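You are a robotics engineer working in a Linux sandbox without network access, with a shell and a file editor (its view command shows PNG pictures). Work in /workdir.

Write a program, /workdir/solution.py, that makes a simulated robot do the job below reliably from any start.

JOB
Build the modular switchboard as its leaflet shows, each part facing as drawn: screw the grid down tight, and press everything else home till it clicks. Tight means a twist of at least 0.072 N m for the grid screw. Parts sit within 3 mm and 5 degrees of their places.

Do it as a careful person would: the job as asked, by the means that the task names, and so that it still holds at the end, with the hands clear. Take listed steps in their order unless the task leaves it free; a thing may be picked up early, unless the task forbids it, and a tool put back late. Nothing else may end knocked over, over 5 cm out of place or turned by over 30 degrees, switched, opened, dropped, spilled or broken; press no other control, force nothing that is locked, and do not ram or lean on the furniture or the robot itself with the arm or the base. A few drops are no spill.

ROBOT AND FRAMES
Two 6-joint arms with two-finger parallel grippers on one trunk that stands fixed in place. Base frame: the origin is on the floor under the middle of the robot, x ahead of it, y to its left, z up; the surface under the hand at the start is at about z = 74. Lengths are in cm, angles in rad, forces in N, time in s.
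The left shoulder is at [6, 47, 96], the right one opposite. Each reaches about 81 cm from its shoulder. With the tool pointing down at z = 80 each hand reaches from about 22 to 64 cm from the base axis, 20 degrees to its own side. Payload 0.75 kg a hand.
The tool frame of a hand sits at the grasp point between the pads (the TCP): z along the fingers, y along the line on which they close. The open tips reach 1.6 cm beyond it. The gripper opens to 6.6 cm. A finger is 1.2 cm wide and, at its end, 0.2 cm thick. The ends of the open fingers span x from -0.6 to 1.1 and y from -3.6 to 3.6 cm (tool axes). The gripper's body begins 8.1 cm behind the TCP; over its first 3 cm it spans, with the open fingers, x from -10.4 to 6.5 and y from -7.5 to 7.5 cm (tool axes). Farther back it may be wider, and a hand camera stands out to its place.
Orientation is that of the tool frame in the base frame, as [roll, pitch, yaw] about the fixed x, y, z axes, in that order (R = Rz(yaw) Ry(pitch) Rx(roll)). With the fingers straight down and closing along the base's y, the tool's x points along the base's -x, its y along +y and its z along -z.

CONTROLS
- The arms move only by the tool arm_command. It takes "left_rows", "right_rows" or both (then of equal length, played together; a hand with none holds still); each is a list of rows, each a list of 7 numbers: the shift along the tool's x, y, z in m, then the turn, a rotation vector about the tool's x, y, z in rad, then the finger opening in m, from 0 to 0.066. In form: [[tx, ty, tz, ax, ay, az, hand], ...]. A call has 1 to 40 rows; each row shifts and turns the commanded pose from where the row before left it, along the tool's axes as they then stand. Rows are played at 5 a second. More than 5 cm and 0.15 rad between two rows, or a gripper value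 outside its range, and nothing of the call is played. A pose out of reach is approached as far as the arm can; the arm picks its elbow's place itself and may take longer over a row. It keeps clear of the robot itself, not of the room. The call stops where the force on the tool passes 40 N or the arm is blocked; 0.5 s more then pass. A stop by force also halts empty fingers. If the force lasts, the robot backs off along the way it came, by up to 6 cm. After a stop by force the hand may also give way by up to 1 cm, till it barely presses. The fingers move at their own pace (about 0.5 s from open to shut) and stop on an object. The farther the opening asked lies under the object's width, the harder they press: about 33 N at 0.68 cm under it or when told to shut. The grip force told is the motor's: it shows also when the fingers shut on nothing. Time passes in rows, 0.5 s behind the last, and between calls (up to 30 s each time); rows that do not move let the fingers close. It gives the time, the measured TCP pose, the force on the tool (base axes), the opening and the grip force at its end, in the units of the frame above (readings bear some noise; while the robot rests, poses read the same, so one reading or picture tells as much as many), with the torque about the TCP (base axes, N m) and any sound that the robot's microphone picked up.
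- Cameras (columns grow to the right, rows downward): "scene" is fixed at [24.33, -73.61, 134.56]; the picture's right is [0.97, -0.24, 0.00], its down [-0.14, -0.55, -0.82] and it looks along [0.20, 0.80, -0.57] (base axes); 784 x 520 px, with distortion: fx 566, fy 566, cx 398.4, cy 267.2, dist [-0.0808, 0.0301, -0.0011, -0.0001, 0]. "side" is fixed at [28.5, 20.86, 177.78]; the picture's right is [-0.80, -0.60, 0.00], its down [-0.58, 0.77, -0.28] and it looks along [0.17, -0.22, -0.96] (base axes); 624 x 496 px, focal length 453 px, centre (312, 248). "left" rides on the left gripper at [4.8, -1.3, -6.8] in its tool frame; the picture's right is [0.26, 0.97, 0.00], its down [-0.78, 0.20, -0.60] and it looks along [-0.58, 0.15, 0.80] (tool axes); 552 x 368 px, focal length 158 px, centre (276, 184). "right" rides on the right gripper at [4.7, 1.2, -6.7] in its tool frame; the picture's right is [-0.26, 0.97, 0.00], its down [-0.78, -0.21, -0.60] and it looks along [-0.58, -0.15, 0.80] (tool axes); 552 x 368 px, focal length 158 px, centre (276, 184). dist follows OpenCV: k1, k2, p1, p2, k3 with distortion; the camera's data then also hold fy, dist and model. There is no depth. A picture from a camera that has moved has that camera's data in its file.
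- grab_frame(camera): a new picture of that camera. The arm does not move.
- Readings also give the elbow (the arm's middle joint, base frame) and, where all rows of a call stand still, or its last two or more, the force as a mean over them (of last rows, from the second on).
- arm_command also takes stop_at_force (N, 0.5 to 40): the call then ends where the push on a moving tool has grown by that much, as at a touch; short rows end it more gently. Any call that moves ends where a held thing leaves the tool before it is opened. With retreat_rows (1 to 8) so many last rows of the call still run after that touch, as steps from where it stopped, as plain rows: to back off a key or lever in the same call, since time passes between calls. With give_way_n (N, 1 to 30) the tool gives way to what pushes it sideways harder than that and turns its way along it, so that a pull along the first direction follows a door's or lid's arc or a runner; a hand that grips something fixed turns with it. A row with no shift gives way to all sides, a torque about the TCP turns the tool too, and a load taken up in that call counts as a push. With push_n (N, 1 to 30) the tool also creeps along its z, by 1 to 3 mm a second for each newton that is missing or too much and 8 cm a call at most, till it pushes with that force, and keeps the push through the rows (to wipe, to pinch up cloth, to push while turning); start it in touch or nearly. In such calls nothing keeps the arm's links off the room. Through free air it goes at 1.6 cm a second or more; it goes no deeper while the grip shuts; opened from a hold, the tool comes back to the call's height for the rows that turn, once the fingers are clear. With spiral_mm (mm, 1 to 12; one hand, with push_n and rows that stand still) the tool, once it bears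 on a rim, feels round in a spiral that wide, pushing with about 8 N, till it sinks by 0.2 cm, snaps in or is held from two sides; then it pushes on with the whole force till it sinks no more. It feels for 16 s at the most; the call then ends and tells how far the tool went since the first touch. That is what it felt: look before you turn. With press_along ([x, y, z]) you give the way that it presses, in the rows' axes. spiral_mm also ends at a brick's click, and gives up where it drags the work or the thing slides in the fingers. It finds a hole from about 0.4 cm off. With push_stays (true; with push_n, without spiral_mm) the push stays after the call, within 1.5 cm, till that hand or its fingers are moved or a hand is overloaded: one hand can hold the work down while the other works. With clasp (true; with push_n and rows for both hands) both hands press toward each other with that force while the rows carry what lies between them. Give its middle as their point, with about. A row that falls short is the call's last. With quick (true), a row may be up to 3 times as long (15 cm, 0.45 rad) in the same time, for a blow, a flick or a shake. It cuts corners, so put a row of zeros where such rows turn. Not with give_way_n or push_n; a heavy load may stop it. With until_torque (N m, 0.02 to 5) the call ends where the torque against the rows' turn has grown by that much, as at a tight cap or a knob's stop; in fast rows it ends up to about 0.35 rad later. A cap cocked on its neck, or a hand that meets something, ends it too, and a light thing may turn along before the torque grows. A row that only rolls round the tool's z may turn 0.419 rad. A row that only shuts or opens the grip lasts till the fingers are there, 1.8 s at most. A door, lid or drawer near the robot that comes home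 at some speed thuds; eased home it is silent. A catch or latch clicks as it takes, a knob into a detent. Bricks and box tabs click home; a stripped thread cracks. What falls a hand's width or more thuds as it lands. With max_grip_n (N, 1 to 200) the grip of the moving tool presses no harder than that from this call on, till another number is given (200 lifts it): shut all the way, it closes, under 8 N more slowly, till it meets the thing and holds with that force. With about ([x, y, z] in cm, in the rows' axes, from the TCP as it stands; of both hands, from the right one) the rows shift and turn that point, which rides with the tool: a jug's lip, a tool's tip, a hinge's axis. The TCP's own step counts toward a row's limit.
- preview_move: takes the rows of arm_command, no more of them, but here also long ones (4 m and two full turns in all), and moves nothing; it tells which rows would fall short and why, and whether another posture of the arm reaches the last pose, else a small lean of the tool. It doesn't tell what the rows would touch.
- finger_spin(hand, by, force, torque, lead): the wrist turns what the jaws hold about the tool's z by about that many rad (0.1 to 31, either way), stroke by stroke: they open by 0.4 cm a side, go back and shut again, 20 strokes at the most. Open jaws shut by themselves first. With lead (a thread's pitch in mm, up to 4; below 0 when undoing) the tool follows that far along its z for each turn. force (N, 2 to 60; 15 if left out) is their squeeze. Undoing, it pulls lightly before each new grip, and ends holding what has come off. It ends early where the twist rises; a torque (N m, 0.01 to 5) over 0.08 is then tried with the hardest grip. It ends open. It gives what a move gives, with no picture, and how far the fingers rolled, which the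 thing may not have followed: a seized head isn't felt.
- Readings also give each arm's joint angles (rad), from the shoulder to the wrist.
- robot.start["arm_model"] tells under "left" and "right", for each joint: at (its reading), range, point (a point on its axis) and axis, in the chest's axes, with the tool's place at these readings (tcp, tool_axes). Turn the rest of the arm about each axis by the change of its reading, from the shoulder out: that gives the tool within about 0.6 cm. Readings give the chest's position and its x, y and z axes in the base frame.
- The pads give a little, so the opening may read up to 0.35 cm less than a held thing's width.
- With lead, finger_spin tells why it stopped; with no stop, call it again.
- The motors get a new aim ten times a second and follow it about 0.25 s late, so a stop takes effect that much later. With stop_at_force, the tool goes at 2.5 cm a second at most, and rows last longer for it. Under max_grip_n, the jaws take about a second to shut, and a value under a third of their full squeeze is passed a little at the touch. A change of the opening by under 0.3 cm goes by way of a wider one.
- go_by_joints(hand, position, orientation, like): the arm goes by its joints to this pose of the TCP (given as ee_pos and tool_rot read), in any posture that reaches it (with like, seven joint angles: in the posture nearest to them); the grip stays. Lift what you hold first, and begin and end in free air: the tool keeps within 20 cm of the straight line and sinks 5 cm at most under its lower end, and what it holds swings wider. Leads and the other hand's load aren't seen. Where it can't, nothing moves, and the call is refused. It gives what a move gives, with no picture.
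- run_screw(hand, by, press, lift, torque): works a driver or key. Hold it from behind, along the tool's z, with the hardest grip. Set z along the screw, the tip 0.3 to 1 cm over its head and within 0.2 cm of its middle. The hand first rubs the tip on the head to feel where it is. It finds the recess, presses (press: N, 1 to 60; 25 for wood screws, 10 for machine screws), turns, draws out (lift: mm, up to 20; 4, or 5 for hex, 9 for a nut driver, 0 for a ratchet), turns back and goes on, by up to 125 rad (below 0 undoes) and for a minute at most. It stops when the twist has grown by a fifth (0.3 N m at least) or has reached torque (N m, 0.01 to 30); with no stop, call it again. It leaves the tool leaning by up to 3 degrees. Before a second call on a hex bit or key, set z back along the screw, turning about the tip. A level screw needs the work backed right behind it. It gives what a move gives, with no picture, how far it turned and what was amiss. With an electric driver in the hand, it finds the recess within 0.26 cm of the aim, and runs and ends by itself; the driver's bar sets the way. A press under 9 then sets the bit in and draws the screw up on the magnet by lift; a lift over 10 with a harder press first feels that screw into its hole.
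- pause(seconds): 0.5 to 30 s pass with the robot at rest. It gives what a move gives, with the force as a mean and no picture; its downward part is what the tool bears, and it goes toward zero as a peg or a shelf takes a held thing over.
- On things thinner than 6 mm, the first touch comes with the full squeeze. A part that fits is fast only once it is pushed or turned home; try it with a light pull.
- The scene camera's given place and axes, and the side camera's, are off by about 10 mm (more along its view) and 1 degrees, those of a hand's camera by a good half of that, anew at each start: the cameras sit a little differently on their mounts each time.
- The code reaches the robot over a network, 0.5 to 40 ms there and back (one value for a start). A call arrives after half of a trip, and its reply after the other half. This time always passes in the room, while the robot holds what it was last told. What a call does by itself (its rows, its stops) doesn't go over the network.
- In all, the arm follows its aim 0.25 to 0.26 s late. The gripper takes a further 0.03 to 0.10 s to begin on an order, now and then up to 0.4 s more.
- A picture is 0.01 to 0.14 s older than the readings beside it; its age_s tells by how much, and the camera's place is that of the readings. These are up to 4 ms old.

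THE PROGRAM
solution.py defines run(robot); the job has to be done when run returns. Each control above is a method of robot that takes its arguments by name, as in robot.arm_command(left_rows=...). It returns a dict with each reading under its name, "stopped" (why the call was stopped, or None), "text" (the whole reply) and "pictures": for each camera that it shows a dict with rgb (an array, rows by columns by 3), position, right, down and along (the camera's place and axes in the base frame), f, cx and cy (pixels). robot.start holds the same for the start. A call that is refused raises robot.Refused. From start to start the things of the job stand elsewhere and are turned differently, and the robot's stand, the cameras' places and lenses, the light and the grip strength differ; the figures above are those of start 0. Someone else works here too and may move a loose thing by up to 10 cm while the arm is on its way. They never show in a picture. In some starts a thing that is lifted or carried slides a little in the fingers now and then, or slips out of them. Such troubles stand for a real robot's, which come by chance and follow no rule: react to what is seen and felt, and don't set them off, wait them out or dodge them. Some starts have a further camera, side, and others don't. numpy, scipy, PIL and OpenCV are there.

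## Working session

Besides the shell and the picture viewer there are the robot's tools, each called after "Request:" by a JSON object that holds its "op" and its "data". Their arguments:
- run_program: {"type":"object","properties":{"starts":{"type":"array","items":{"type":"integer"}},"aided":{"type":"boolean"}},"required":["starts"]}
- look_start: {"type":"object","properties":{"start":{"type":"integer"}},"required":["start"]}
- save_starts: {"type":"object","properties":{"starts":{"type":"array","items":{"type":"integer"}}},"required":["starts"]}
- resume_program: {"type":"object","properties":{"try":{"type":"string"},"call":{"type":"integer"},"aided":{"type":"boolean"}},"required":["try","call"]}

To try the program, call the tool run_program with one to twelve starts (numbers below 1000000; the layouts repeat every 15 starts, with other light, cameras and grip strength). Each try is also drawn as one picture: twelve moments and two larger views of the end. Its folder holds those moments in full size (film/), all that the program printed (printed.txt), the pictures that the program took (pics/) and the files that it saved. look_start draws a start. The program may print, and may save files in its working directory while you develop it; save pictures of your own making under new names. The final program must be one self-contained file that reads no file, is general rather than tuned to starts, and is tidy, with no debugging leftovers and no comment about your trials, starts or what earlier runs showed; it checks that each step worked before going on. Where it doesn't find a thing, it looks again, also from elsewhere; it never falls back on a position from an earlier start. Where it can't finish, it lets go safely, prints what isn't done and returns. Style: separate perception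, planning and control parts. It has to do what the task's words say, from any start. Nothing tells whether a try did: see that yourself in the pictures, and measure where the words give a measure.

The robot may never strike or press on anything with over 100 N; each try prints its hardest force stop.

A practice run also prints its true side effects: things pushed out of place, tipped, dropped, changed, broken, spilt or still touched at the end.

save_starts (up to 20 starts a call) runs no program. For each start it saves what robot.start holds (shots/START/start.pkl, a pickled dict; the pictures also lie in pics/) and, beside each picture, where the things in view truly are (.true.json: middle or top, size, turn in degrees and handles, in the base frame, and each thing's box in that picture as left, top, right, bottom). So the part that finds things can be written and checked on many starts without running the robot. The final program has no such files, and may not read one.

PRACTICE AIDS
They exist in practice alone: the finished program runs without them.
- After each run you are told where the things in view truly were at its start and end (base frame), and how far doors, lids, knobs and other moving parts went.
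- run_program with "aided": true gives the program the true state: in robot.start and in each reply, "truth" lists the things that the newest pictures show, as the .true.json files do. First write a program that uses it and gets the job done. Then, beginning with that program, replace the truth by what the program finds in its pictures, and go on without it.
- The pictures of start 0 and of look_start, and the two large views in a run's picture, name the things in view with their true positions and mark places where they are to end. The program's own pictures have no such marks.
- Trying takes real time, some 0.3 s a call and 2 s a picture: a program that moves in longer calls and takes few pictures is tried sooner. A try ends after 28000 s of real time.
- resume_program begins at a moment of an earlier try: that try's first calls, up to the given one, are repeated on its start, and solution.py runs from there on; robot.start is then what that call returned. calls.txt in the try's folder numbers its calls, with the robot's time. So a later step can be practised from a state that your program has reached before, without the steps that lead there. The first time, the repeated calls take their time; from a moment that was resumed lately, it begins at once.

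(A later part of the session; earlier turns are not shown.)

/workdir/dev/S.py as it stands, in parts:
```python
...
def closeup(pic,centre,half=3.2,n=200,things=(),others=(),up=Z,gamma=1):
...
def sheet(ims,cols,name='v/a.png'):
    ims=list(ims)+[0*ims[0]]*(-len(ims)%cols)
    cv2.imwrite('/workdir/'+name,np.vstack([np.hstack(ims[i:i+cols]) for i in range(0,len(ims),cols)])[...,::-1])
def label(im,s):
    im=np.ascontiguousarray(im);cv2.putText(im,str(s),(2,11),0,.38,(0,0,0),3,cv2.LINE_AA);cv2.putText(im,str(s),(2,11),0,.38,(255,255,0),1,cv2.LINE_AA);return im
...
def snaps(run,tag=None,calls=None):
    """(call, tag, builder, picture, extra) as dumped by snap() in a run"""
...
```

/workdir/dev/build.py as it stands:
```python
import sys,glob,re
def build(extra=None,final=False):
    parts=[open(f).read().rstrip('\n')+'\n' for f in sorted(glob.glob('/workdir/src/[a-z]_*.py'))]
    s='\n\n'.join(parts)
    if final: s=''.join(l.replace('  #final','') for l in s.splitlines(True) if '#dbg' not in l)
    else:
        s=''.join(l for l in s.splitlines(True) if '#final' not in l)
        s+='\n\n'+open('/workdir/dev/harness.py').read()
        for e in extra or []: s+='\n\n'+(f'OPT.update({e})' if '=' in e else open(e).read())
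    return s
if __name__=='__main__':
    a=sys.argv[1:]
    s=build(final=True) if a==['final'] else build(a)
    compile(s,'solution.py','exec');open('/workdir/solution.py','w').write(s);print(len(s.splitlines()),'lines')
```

```bash
cd /workdir; cut -c1-200 runs/050_start7/say.txt | tail -32; cat > dev/obs.py <<'E'
from dev.S import *
ims=[]
for i,t,J,p,x in snaps(sys.argv[1],'obs'):
    ims.append(label(closeup(p,np.array([0,9*np.sign(x[1,3]) if x is not None else -9,5.3]),1.2,180,gamma=.8),i))
sheet(ims[-32:],8)
E
python3 -m dev.obs 050_start7
```

```text
[0] head [0.06 -9.02 5. ] 74 104
[0] driver 94 169 <166 101 37|3.9 -5.3 0.0>
[9] driver <44 -54 61|-2.4 0.6 0.0> tip [0.46 -0.56 1.2 ]
[18] driver <-5 -15 5|0.1 0.6 0.0> tip [-0.1 -0.11 0.62]
[27] driver <0 -3 2|-0.7 0.0 0.0> tip [-0.12 -0.03 0.45]
[27] held [[-1. -0.02 -0.07] [14.6 0.32 2.95]]
[29] ('air', 0.4) kin [-0.11 0.04 0.38] seen [-0.18 0.12 0.38] w 2.99 [2.9 -4.4 -5.5] [1.0]
[31] ('air', 0) kin [-0.09 0.08 0.36] seen [-0.14 0.31 0.36] w 2.99 [3.2 -3.4 -6.4] [1.0]
[33] ('air', -0.4) kin [-0.07 -0.07 0.49] seen [-0.05 0.21 0.49] w 2.99 [-3.5 2.3 0.7] [1.0]
[35] ('air', -0.8) kin [0.01 0.06 0.54] seen [0.17 0.29 0.54] w 2.99 [-4.5 1.7 0.7] [1.0]
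[41] over kin [-0.12 -0.02 0.09] seen [0.05 -0.2 0.09] w 2.99 [0.8 -4.1 -4.1] [1.0]
[43] 0 kin [0.01 0.01 0.01] seen [0.01 -0. 0.01] w 2.99 [-2.2 4. 1.3] [1.0]
[43] dq [0.2 0.9 -3.47 4.59 0.09 -3.65]
[45] -0.3 kin [0.05 -0.01 -0.24] seen [0.06 -0.04 -0.24] w 2.99 [-0.6 3.8 1.8] [1.0]
[45] dq [1.1 1.29 -0.78 1.89 -0.18 -1.74]
[47] -0.7 kin [0.1 -0.01 -0.35] seen [-0. 0.02 -0.35] w 2.99 [-0.3 3.6 4.6] [1.0]
[47] dq [1.11 7.07 -0.75 2.23 0.35 4.17]
[49] 0.6 kin [0.2 -0.08 -0.34] seen [0.01 0.03 -0.34] w 2.99 [1.6 -3.9 -1.6] [-2.0]
[51] 0.4 kin [0.14 -0.13 -0.33] seen [0. 0.01 -0.33] w 2.99 [2.4 -3.5 -3.1] [-14.0]
[53] 0.2 kin [0.15 -0.24 -0.36] seen [-0. 0.04 -0.35] w 2.99 [1.3 -4. -1.5] [-25.0]
[55] -0.0 kin [0.01 -0.13 -0.38] seen [-0.01 0.05 -0.38] w 2.99 [2.5 -3.5 -2.8] [-36.0]
[57] -0.2 kin [0.15 -0.22 -0.37] seen [-0.03 0.05 -0.37] w 2.99 [-3.6 1.9 3.4] [-47.0]
[59] -0.4 kin [0.3 -0.08 -0.42] seen [0.01 0.07 -0.41] w 2.93 [-2.1 0.6 4.5] [-50.0]
[60] ! w 0.0 stopped in row 5 (left hand): the held thing left the tool
[60] Traceback (most recent call last): File "solution.py", line 2235, in run try: globals().get('experiment',_run)(R) ~~~~~~~~~~~~~~~~~~~~~~~~~~~~~~~~^^^ File "solution.py", line 2276, in experiment 
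[60] END clock 686.8 real 77.6 cpu 5.28 MB 126
```

View /workdir/v/a.png

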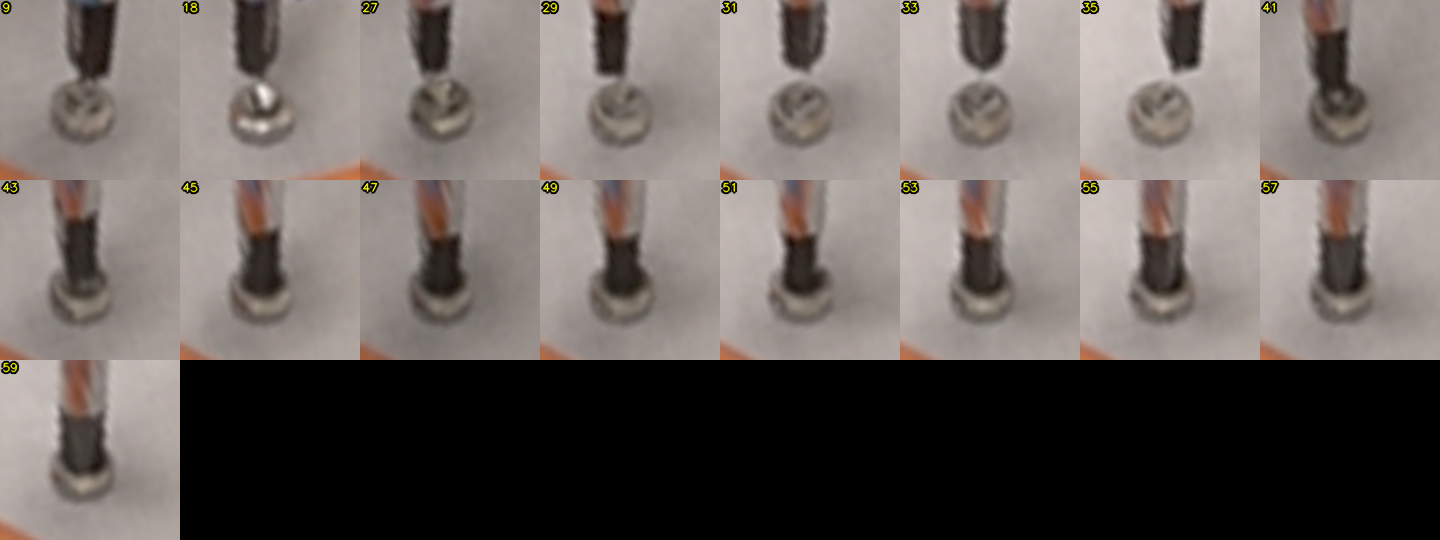

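```bash
cd /workdir && wc -l src/*.py dev/x12.py dev/x13.py dev/harness.py dev/build.py && cat src/a_geometry.py src/b_models.py
```

```text
   154 src/a_geometry.py
   353 src/b_models.py
   561 src/c_perception.py
   317 src/d_planning.py
   146 src/e_control.py
   619 src/f_job.py
    29 dev/x12.py
    37 dev/x13.py
    78 dev/harness.py
    14 dev/build.py
  2308 total
"""Builds the modular switchboard of the leaflet with two arms and their hand cameras.

Lengths are in cm, angles in rad, poses are 4 x 4 matrices. The work frame has its origin under the
middle of the wall box, on the mat, with x away from the robot, y to its left and z up.

The file has five parts: geometry, models, perception, planning and control.
"""
import contextlib
import functools
import itertools
from dataclasses import dataclass, field, replace

import cv2
import numpy as np
from scipy.spatial.transform import Rotation

# ======================================================================================
# Geometry
# ======================================================================================

DEG = np.pi / 180
X, Y, Z = np.eye(3)


def shift(x=0.0, y=0.0, z=0.0):
    pose = np.eye(4)
    pose[:3, 3] = x, y, z
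    return pose


def turn(rotation_vector):
    pose = np.eye(4)
    pose[:3, :3] = cv2.Rodrigues(np.asarray(rotation_vector, float))[0]
    return pose


def inverse(pose):
    result = np.eye(4)
    result[:3, :3] = pose[:3, :3].T
    result[:3, 3] = -pose[:3, :3].T @ pose[:3, 3]
    return result


def apply(pose, points):
    return np.asarray(points, float) @ pose[:3, :3].T + pose[:3, 3]


def nudged(pose, step):
    """The pose shifted by step[:3] and turned about its own origin by step[3:], in outer axes."""
    result = turn(step[3:]) @ pose
    result[:3, 3] = pose[:3, 3] + step[:3]
    return result


def difference(pose, reference):
    """The step that nudges the reference into the pose."""
    rotation = Rotation.from_matrix(pose[:3, :3] @ reference[:3, :3].T)
    return np.r_[pose[:3, 3] - reference[:3, 3], rotation.as_rotvec()]


def lever(offset):
    """Turns a small step of a body at one point into its step at a point that lies offset from it."""
    result = np.eye(6)
    result[:3, 3:] = np.cross(offset, np.eye(3))
    return result


def spread(*deviations):
    return np.diag(np.square(deviations))


def length(vectors):
    return np.linalg.norm(vectors, axis=-1)


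def unit(vectors):
    return vectors / np.maximum(length(vectors), 1e-9)[..., None]


def yaw_of(pose):
    return np.arctan2(pose[1, 0], pose[0, 0])


def tilt_of(pose):
    return np.arccos(np.clip(pose[2, 2], -1, 1))


def lattice(*axes):
    return np.stack(np.meshgrid(*axes, indexing="ij"), -1).reshape(-1, len(axes)).astype(float)


FINGERS_DOWN = turn(np.pi * Y)


class Linkage:
    """Kinematics of one arm as its motors read it: waist, shoulder, elbow and three wrist joints."""

    def __init__(self, start, side):
        model = start["arm_model"][side]
        points = np.array(model["point"])
        self.sense = np.sign(model["axis"][0][2])
        self.shoulder = points[1] + start["chest position"]
        upper = points[3] - points[1]
        self.upper = length(upper)
        self.crank = np.arctan2(length(upper[:2]), upper[2]) - model["at"][1]
        self.fore = length(points[5] - points[3])
        self.hand = length(model["tcp"] - points[5])
        self.low, self.high = np.delete(model["range"], 2, axis=0).T
        self.span = self.upper + self.fore
        self.posture = 1  # 1 while the wrist is bent down from the forearm's line, -1 while it is bent up

    def motion(self, q):
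        """The tool's pose, and its step for a unit turn of each joint."""
        s = self.sense
        chain = ((s * Z, q[0], 0), (Y, q[1] + self.crank, self.upper), (Y, q[2] - self.crank, self.fore),
                 (s * Z, q[3], 0), (Y, q[4], 0), (s * Z, q[5], self.hand))
        pose, axes, points = shift(*self.shoulder), [], []
        for axis, angle, link in chain:
            axes.append(pose[:3, :3] @ axis)
            points.append(pose[:3, 3])
            pose = pose @ turn(angle * axis) @ shift(z=link)
        return pose, np.hstack([np.cross(axes, pose[:3, 3] - points), axes]).T

    def pose(self, q):
        return self.motion(q)[0]

    def wrist(self, poses):
        """The wrist's middle as seen from the shoulder."""
        return poses[..., :3, 3] - poses[..., :3, 2] * self.hand - self.shoulder

    def joints(self, poses):
        """Joint angles for one pose or an array of poses, elbow up."""
        wrist = self.wrist(poses)
        heading = np.arctan2(wrist[..., 1], wrist[..., 0])
        cosine = (length(wrist) ** 2 - self.upper ** 2 - self.fore ** 2) / (2 * self.upper * self.fore)
        bend = np.arccos(np.clip(cosine, -1, 1))
        lean = (np.arctan2(length(wrist[..., :2]), wrist[..., 2])
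                - np.arctan2(self.fore * np.sin(bend), self.upper + self.fore * np.cos(bend)))
        slope = lean + bend
        along = np.stack([np.cos(heading) * np.sin(slope), np.sin(heading) * np.sin(slope), np.cos(slope)], -1)
        across = np.stack([-np.sin(heading), np.cos(heading), 0 * heading], -1)
        m = np.stack([np.cross(across, along), across, along], -2) @ poses[..., :3, :3]
        s, p = self.sense, self.posture
        return np.stack([s * heading, lean - self.crank, bend + self.crank,
                         s * np.arctan2(p * m[..., 1, 2], p * m[..., 0, 2]), p * np.arccos(np.clip(m[..., 2, 2], -1, 1)),
                         s * np.arctan2(p * m[..., 2, 1], -p * m[..., 2, 0])], -1)

    def weight_levers(self, q):
        """How strongly the arm's weight turns each joint, in rough units."""
        upper, fore, roll, pitch = q[..., 1] + self.crank, q[..., 1] + q[..., 2], q[..., 3], q[..., 4]
        hand = np.sin(fore) * np.cos(pitch) + np.cos(fore) * np.sin(pitch) * np.cos(roll)
        elbow = np.sin(fore) + 0.2 * hand
        return np.stack([0 * fore, 1.3 * np.sin(upper) + elbow, elbow, -np.sin(fore) * np.sin(pitch) * np.sin(roll),
                         np.cos(fore) * np.sin(pitch) + np.sin(fore) * np.cos(pitch) * np.cos(roll), 0 * fore], -1)
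# ======================================================================================
# Models: the shapes of the kit, the bench and the hand, and what the leaflet asks for
# ======================================================================================


class Shape:
    """A rigid body: the edges that show in a picture, and the blocks and upright drums that fill it."""

    def __init__(self, edges=(), solids=()):
        self.edges = np.array(edges, float).reshape(-1, 2, 3)
        self.solids = np.array(solids, float).reshape(-1, 7)
        self.centres, self.halves, self.round = self.solids[:, :3], self.solids[:, 3:6], self.solids[:, 6] > 0
        self.radius = length(abs(self.centres) + self.halves).max(initial=0)
        self.low = (self.centres - self.halves).min(0, initial=np.inf)
        self.high = (self.centres + self.halves).max(0, initial=-np.inf)

    def distance(self, points):
        """From each point to the body; below zero inside it."""
        offsets = points[..., None, :] - self.centres
        gaps = abs(offsets) - self.halves
        gaps[..., self.round, 0] = length(offsets[..., self.round, :2]) - self.halves[self.round, 0]
        gaps[..., self.round, 1] = -np.inf
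        return (length(np.maximum(gaps, 0)) + np.minimum(gaps.max(-1), 0)).min(-1, initial=np.inf)

    def hides(self, eye, points, margin=-0.03):
        """Whether the body, grown by the margin, stands between the eye and each point."""
        start, halves = eye - self.centres, np.maximum(self.halves + margin, 0.005)
        rays = (points - eye)[:, None] + 1e-9
        enter = (-np.sign(rays) * halves - start) / rays
        leave = (np.sign(rays) * halves - start) / rays
        if self.round.any():
            flat, origin = rays[..., :2], start[self.round, :2]
            nearest = -(flat * origin).sum(-1) / (flat ** 2).sum(-1)
            inside = halves[self.round, 0] ** 2 - ((origin + nearest[..., None] * flat) ** 2).sum(-1)
            chord = np.sign(inside) * np.sqrt(abs(inside)) / length(flat)
            enter[:, self.round, 0], leave[:, self.round, 0] = nearest - chord, nearest + chord
        enter, leave = enter.max(-1), leave.min(-1)
        return ((enter < leave) & (enter < 0.999) & (leave > 0)).any(-1)

    def grown(self, margin):
        return Shape(solids=self.solids + margin * np.array([0, 0, 0, 1, 1, 1, 0]))

    def corners(self):
        return lattice(*zip(self.low, self.high))

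    def surface(self):
        """Points on the block that bounds the body."""
        return lattice(*(np.linspace(a, b, int((b - a) / 2) + 2) for a, b in zip(self.low, self.high)))

    def outline(self, eye):
        """The edges, with the sides of the drums as they are seen from the eye."""
        centres, halves = self.centres[self.round], self.halves[self.round]
        towards = (eye - centres) * [1, 1, 0]
        sine = np.minimum(halves[:, :1] / np.maximum(length(towards), 1e-6)[:, None], 1)
        lines = [self.edges]
        for side in (-1, 1):
            normal = unit(towards) * sine + side * np.cross(Z, unit(towards)) * np.sqrt(1 - sine ** 2)
            middle = centres + halves[:, :1] * normal
            lines.append(np.stack([middle - halves * Z, middle + halves * Z], 1))
        return np.concatenate(lines)


def loop(corners):
    return list(zip(corners, np.roll(corners, -1, axis=0)))


def rectangle(half_x, half_y, z, x=0.0, y=0.0):
    return loop([(x + i * half_x, y + j * half_y, z) for i, j in ((-1, -1), (1, -1), (1, 1), (-1, 1))])


def circle(radius, z, x=0.0, y=0.0):
    angles = np.linspace(0, 2 * np.pi, 12 if radius < 0.8 else 24, endpoint=False)
    radius /= np.cos(angles[1] / 2)
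    return loop([(x + radius * np.cos(a), y + radius * np.sin(a), z) for a in angles])


def frame(half_x, half_y, foot, top):
    """All twelve edges of a block."""
    posts = [((x, y, foot), (x, y, top)) for x in (-half_x, half_x) for y in (-half_y, half_y)]
    return rectangle(half_x, half_y, foot) + rectangle(half_x, half_y, top) + posts


def block(half_x, half_y, foot, top, x=0.0, y=0.0):
    return [(x, y, (foot + top) / 2, half_x, half_y, (top - foot) / 2, 0)]


def drum(radius, foot, top, x=0.0, y=0.0):
    return [(x, y, (foot + top) / 2, radius, radius, (top - foot) / 2, 1)]


def span(xs, ys, zs):
    return block(np.ptp(xs) / 2, np.ptp(ys) / 2, *zs, np.mean(xs), np.mean(ys))


def both(make):
    return make(-1) + make(1)


@dataclass(eq=False)
class Thing:
    shape: Shape
    pose: np.ndarray = field(default_factory=shift)

    def distance(self, points):
        return self.shape.distance(apply(inverse(self.pose), points))

    def hides(self, eye, points, margin=-0.03):
        back = inverse(self.pose)
        return self.shape.hides(apply(back, eye), apply(back, points), margin)


MAT_HEIGHT = 75.2
MAT_X, MAT_Y = (-12.0, 20.18), (-40.56, 39.55)
TABLE_Z, TABLE_FRONT = -1.2, -15.18
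BOX_X, BOX_Y, BOX_TOP = 8.0, 11.25, 5.0
INNER_X, INNER_Y, FLOOR = 7.13, 10.38, 0.66
LEDGE_Y, LEDGE_TOP = 7.64, 4.1
BAR_X, PEG_Y, SCREW_Y, ROW_X, PITCH = 3.0, 2.8, 9.0, 3.35, 2.25

BOX = Shape(
    rectangle(BOX_X, BOX_Y, BOX_TOP) + rectangle(INNER_X, INNER_Y, BOX_TOP) + rectangle(INNER_X, LEDGE_Y, FLOOR)
    + rectangle(INNER_X, LEDGE_Y, LEDGE_TOP)[::2] + both(lambda s: rectangle(0.6, 2.0, FLOOR, s * BAR_X)),
    block(BOX_X, BOX_Y, 0, FLOOR)
    + both(lambda s: span((s * INNER_X, s * BOX_X), (-BOX_Y, BOX_Y), (0, BOX_TOP))
           + span((-BOX_X, BOX_X), (s * INNER_Y, s * BOX_Y), (0, BOX_TOP))
           + span((-INNER_X, INNER_X), (s * LEDGE_Y, s * INNER_Y), (0, LEDGE_TOP))))

BENCH = Shape(
    [((MAT_X[0], MAT_Y[0], 0), (MAT_X[0], MAT_Y[1], 0)), ((MAT_X[1], MAT_Y[0], 0), (MAT_X[1], -10, 0)),
     ((TABLE_FRONT, -60, TABLE_Z), (TABLE_FRONT, 40, TABLE_Z))] + [((MAT_X[0], y, 0), (17, y, 0)) for y in MAT_Y],
    span(MAT_X, MAT_Y, (TABLE_Z, 0)) + span((TABLE_FRONT, 28), (-90, 43), (-5, TABLE_Z)))

RACK_TOP, HOLDER_FLOOR = 2.2, 0.5
CHOCKS = both(lambda s: block(0.65, 4.6, 0, 0.9, 8.65 * s) + block(4.1, 0.65, 0, 0.9, 0, 11.9 * s))
RACK_PLACES = [(-4, 27, RACK_TOP), (11.6, 27, RACK_TOP)]
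RACKS = both(lambda s: sum((block(5.8, 1.0, 0, z, x, y + 8.5 * s) for x, y, z in RACK_PLACES), []))
DRIVER_REST = (block(1.7, 3.9, 0, 3.2, 15.3, 6.7) + block(1.3, 1.3, 0, 2.8, 15.3, 1.5) + block(0.35, 5, 0, 1.9, 15.3, -4.7)
          + sum((block(0.3, 0.55, 0, 1.4, x, y) for x in (13.5, 17.1) for y in (-6.6, 7.7)), []))
HOLDER = block(1.0, 3.0, 0, HOLDER_FLOOR, 15.7, -30.4) + both(lambda s: block(0.3, 3.0, 0, 1.3, 15.7 + 0.7 * s, -30.4))
FITTINGS = Shape(solids=CHOCKS + RACKS + DRIVER_REST + HOLDER)

ROOM = Shape(solids=span((MAT_X[1], 22), (-90, 43), (0, 2)) + span((21, 28), (-90, 43), (0, 4.5))
             + span((27, 35), (-120, 90), (0, 90)) + span((-12, 20), (-62, -42.6), (TABLE_Z, 1.3))
             + span((-12, 20), (-100, -62), (0, 8)) + span((20, 28), (-100, -55), (0, 36))
             + sum((span((20.9 + 0.6 * step, 28), (-21, 21), (4, 9 + 5 * step)) for step in range(6)), []))
CLUTTER = Shape(solids=span((TABLE_FRONT, MAT_X[1]), (-42, 42), (0, 4.5)))  # where any loose part may stand
STAND = Shape(solids=span((-30, 18.5), (-62, 62), (60, 83.5)))

WIDEST = 6.6
FINGERTIP = np.array([0.34, 0.0, 1.63])
PAD = FINGERTIP - 0.5 * Z
FINGER_SECTIONS = np.array([  # z, x from, x to, y from and y to beyond the half opening; tool axes
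    [1.63, -0.14, 0.82, 0.0, 0.18], [-2.0, -1.44, 1.55, 0.36, 1.77], [-2.8, -1.72, 1.72, 0.44, 2.5],
    [-3.5, -2.0, 1.9, 0.5, 3.0], [-4.5, -2.33, 2.06, 0.6, 3.1], [-6.0, -2.4, 2.1, 0.7, 3.0],
    [-8.1, -2.4, 2.1, 0.7, 3.0]])


def finger_corners(opening):
    """Corners by finger and cross-section, in tool axes."""
    return np.array([[[(x, side * (opening / 2 + y), z) for x in (x0, x1) for y in (y0, y1)]
                      for z, x0, x1, y0, y1 in FINGER_SECTIONS] for side in (-1, 1)])


def finger_edges(opening, eye):
    """The straight edges that outline the fingers for a camera at the eye, in tool axes."""
    edges = []
    for side, corners in zip((-1, 1), finger_corners(opening)):
        edges.append((corners[0, 3], corners[1, 3]))
        if opening / 2 - side * eye[1] > 0.9:
            edges += [(corners[0, 0], corners[4, 0]), (corners[0, 0], corners[0, 2])]
    return edges


def hand_points(opening, mount):
    """Points on the hand's surface in tool axes, and the room that each should have to spare."""
    heights = np.array([1.63, 1.2, 0.7, 0.1, -0.6, -1.3, -2.0, -2.8, -3.5, -4.5, -6.0])
    sections = np.array([np.interp(-heights, -FINGER_SECTIONS[:, 0], column) for column in FINGER_SECTIONS.T]).T
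    points = [lattice(np.linspace(x0, x1, 3), side * (opening / 2 + np.array([y0, y1])), [z])
              for z, x0, x1, y0, y1 in sections for side in (-1, 1)]
    points += [lattice([-2.7, 0, 3], np.linspace(-1, 1, 7) * max(5.3, opening / 2 + 4.2), [-8.1, -11]),
               lattice([-3.5, 3.5], [-3.5, 3.5], [-15, -19, -23]),
               lattice([-10.4, -8, -6], [-2.3, 0, 2.3], [-9.5, -13.5]),
               mount[:3, 3] + lattice([-0.6, 0.6, 1.8], [-1.2, 0, 1.2], [0.5, -2])]
    points = np.concatenate(points)
    return points, np.interp(-points[:, 2], [-1, 4.5, 8], [0, 0.08, 0.7])


# Colours of level faces, as logarithms against the mat (lightness, red over blue, green over both), and their leeway.
WHITE = (0.95, 0.48, 0.00, 0.18, 0.09, 0.04)
CREAM = (0.83, 0.70, 0.05, 0.20, 0.10, 0.04)
SLATE = (0.79, 0.37, 0.00, 0.25, 0.10, 0.04)
STEEL = (0.50, 0.48, 0.00, 0.55, 0.14, 0.04)
GREY = (0.47, 0.45, 0.00, 0.27, 0.09, 0.04)
BLACK = (-0.35, 0.40, 0.00, 0.40, 0.20, 0.06)
CRIMSON = (0.05, 1.50, -0.44, 0.50, 0.60, 0.20)
ORANGE = (0.15, 2.10, 0.25, 0.40, 0.70, 0.25)
YELLOW = (0.74, 1.60, 0.47, 0.30, 0.45, 0.20)
GREEN = (-0.10, 0.44, 0.50, 0.30, 0.20, 0.18)
BLUE = (0.08, -0.30, -0.09, 0.35, 0.25, 0.05)


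def patches(colour, points, normal=Z):
    return [(*point, *normal, *colour) for point in points]


def coat(colour, half_x, half_y, z):
    """Patches on the four upright faces of a block."""
    return both(lambda s: patches(colour, [(s * half_x, 0.7 * half_y, z)], s * X)
                + patches(colour, [(0, s * half_y, z)], s * Y))


@dataclass(eq=False)
class Kind:
    """A kind of part. Its frame lies in the middle of its foot and is the work frame's way round when built in."""
    name: str
    shape: Shape
    patches: list  # spots whose colours tell it from other kinds: point, normal, colour
    grips: list  # the point between the pads, the heading of the line on which they close, the width there
    outlines: int  # in how many turns about its z it has the same outline
    symmetry: int  # in how many of them it is the same altogether

    @property
    def plate(self):
        return self.shape.radius > 8

    def turns(self, count):
        return [turn(2 * np.pi * i / count * Z) for i in range(count)]


class Part(Thing):
    def __init__(self, kind, pose):
        super().__init__(kind.shape, pose)
        self.kind = kind
        self.evidence = 0.0  # the log odds that it faces this way and not the other, where only a small sign tells
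        self.inspected = False


CAP_FOOT, CAP_TOP, ROUND = 2.3, 3.5, 12


def module(name, slots, colour, marks, edges=(), solids=(), symmetry=1):
    cap, body = slots * PITCH / 2 - 0.015, slots * PITCH / 2 - 0.215
    shape = Shape([*frame(1.92, body, 0, CAP_FOOT), *frame(2.25, cap, CAP_FOOT, CAP_TOP), *edges],
                  [*block(1.92, body, 0, CAP_FOOT), *block(2.25, cap, CAP_FOOT, CAP_TOP), *solids])
    spots = marks + coat(colour, 2.25, cap, 2.9) + coat(BLACK, 1.92, body, 0.8) + patches(BLACK, [(0, 0, 0)], -Z)
    return Kind(name, shape, spots, [((0, 0, 3.0), 0, 4.5), ((0, 0, 3.0), 90 * DEG, 2 * cap)], 2 * slots, symmetry)


def switch(name, colour):
    plate = block(1.92, 0.9, CAP_TOP, 3.63) + block(0.6, 0.9, CAP_TOP, 3.75, 1.3) + block(0.3, 0.9, CAP_TOP, 3.83, 1.6)
    marks = patches(WHITE, [(-0.9, 0, 3.63)]) + patches(colour, [(0.3, 0, 3.65), (1.1, 0, 3.75)])
    return module(name, 1, colour, marks, solids=plate)


def bar(name, colour):
    shape = Shape(frame(0.9, 3.5, 0, 1) + frame(0.39, 2.07, 1, 1.35) + both(lambda s: circle(0.27, 1, 0, s * PEG_Y)),
                  block(0.9, 3.5, 0, 1) + block(0.39, 2.07, 1, 1.35))
    spots = (patches(colour, lattice([-0.6, 0.6], [-2.45, 2.45], [1])) + coat(colour, 0.9, 3.5, 0.5)
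             + patches(colour, [(0, -1.5, 0), (0, 1.5, 0)], -Z))
    return Kind(name, shape, spots, [((0, y, 0.8), 0, 1.8) for y in (0, -2.2, 2.2)], 2, 2)


def all_round(height, width):
    return [((0, 0, height), heading * DEG, width) for heading in range(0, 180, 30)]


def ring(radius, z, angles=(0, 90, 180, 270)):
    return [(radius * np.cos(angle * DEG), radius * np.sin(angle * DEG), z) for angle in angles]


FAN_DOTS = ring(1.76, CAP_TOP, (-120, -60, 0))
SOCKET_HOLES = [(1.16, 0, CAP_TOP), (-0.75, 0.96, CAP_TOP), (-0.75, -0.96, CAP_TOP)]
ROCKER = switch("white rocker switch", WHITE)
RED, BELL = switch("red power switch", CRIMSON), switch("grey bell push", GREY)
BLANK = module("cream blank", 1, CREAM, patches(CREAM, lattice([-1.2, 0, 1.2], [0], [CAP_TOP])), symmetry=2)
AMBER = module("amber indicator", 1, WHITE,
               patches(ORANGE, ring(0.6, 3.6, (0, 180))) + patches(WHITE, ring(1.8, CAP_TOP, (0, 180))), symmetry=2)
FAN = module("fan regulator", 2, WHITE, patches(BLUE, FAN_DOTS[:2]) + patches(WHITE, SOCKET_HOLES),
             sum((circle(r, z, x, y) for r, (x, y, z) in zip((0.26, 0.22, 0.18), FAN_DOTS)), []), drum(0.3, CAP_TOP, 4.5))
SOCKET = module("socket", 2, WHITE, patches(BLACK, SOCKET_HOLES) + patches(WHITE, ring(1.2, CAP_TOP, (60, -60))),
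                sum((circle(r, z, x, y) for r, (x, y, z) in zip((0.39, 0.31, 0.31), SOCKET_HOLES)), []))
BLUE_BAR, GREEN_BAR = bar("blue neutral bar", BLUE), bar("green earth bar", GREEN)
SCREW = Kind("grid screw",
             Shape(circle(0.43, 1.8) + circle(0.23, 1.8) + circle(0.18, 0), drum(0.43, 1.4, 1.8) + drum(0.18, 0, 1.4)),
             patches(STEEL, ring(0.3, 1.8)) + coat(STEEL, 0.14, 0.18, 0.7), all_round(1.7, 0.9), ROUND, ROUND)
KNOB = Kind("regulator knob", Shape(circle(1.35, 0) + circle(1.33, 1.35) + circle(0.94, 1.48), drum(1.35, 0, 1.35)),
            patches(STEEL, ring(0.5, 1.48)) + patches(BLACK, ring(1.17, 1.35)) + patches(BLACK, ring(0.8, 0), -Z),
            all_round(0.95, 2.7), ROUND, ROUND)
DRIVER = Kind("screwdriver", Shape(
    circle(0.25, 1.55) + circle(1.25, 12.75) + circle(1.6, 18.75),
    drum(0.25, 0.4, 10.3) + drum(1.26, 10.7, 12.75) + drum(1.45, 13.4, 14.2) + drum(1.6, 14.8, 19.4)
    + block(0.05, 0.05, 0, 0.4) + block(0.85, 0.85, 10.3, 20.4)),
    [patch for spoke in ring(1, 0, range(0, 360, 45)) for colour, radius, z in ((GREEN, 1.26, 12), (BLACK, 1.6, 17))
     for patch in patches(colour, [radius * np.array(spoke) + z * Z], spoke)], all_round(15.3, 3.2), ROUND, ROUND)
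ROWS = {ROW_X: [AMBER, ROCKER, ROCKER, ROCKER, FAN], -ROW_X: [RED, SOCKET, BLANK, ROCKER, BELL]}
MODULES = sum(ROWS.values(), [])


def slots():
    """Each module's kind, the middle of its slot in the grid and half the slot's width."""
    for x, kinds in ROWS.items():
        y = 3 * PITCH
        for kind in kinds:
            half = round(2 * kind.shape.high[1] / PITCH) * PITCH / 2
            yield kind, x, y - half, half - 0.135
            y -= 2 * half


GRID = Kind("module grid", Shape(
    rectangle(7.01, 10.28, 0.5) + both(lambda s: circle(0.24, 0.5, 0, s * SCREW_Y))
    + sum((rectangle(2.0, half, 0.5, x, y) for _, x, y, half in slots()), []),
    block(1.35, 10.26, 0, 0.5) + both(lambda s: span((s * 5.35, s * 7), (-10.26, 10.26), (0, 0.5))
                                      + span((-7, 7), (s * 6.615, s * 10.26), (0, 0.5)))
    + sum((block(2.1, 0.135, 0, 0.5, x, y + half + 0.135) for _, x, y, half in slots() if y < 5), [])),
    patches(SLATE, lattice([-4, 4], [-8.5, 8.5], [0.5])) + patches(YELLOW, [(0, 0, 0.5)]),
    [((0, PITCH / 2, 0.1), 0, 2.7), ((0, -PITCH / 2, 0.1), 0, 2.7)], 2, 1)
COVER = Kind("cover plate", Shape(
    frame(8.2, 11.6, 0, 0.7) + both(lambda s: rectangle(2.31, 6.81, 0.7, s * ROW_X)),
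    block(1.04, 11.6, 0, 0.7) + both(lambda s: span((s * 5.66, s * 8.2), (-11.6, 11.6), (0, 0.7))
                                     + span((-8.2, 8.2), (s * 6.81, s * 11.6), (0, 0.7)))),
    patches(WHITE, lattice([-7, 0, 7], [-9, 0, 9], [0.7])), [((0, 0, 0.8), 0, 2.08)], 2, 2)


@dataclass(eq=False)
class Seat:
    """The place of one part in the switchboard."""
    kind: Kind
    pose: np.ndarray
    entry: float  # how high over its seat the part meets the rim that guides it
    release: float  # how high over its seat the fingers may let it go
    force: float  # what it takes to make it click, in N; zero where nothing clicks
    part: Part = None
    done: bool = False


GRID_TOP, MODULE_FOOT, SCREW_FOOT = 4.6, 2.4, 3.2
FACE = MODULE_FOOT + CAP_TOP
FULL_ROWS = Shape(  # all ten modules together, without the hairlines between like colours
    both(lambda s: rectangle(2.25, 6.735, FACE, s * ROW_X))
    + [((-ROW_X - 2.25, i * PITCH, FACE), (-ROW_X + 2.25, i * PITCH, FACE)) for i in (-2, -1, 0, 2)]
    + sum((circle(0.26 - 0.04 * i, FACE, ROW_X + x, y - 2 * PITCH) for i, (x, y, _) in enumerate(FAN_DOTS)), []),
    both(lambda s: block(2.25, 6.735, GRID_TOP, FACE, s * ROW_X)))


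def leaflet():
    """The seats in the order of the leaflet's steps."""
    return [Seat(BLUE_BAR, shift(BAR_X, 0, FLOOR), 0.8, 0.1, 10),
            Seat(GREEN_BAR, shift(-BAR_X, 0, FLOOR), 0.8, 0.1, 10),
            Seat(GRID, shift(z=LEDGE_TOP), BOX_TOP - LEDGE_TOP, 0, 0),
            *(Seat(SCREW, shift(0, y, SCREW_FOOT), GRID_TOP - SCREW_FOOT, 0.45, 0) for y in (-SCREW_Y, SCREW_Y)),
            *(Seat(kind, shift(x, y, MODULE_FOOT), GRID_TOP - MODULE_FOOT, 0.15, 7) for kind, x, y, _ in slots()),
            Seat(COVER, shift(z=BOX_TOP), FACE - BOX_TOP, 0.62, 10),
            Seat(KNOB, shift(ROW_X, -2 * PITCH, FACE), 1.0, 0.2, 7)]
```

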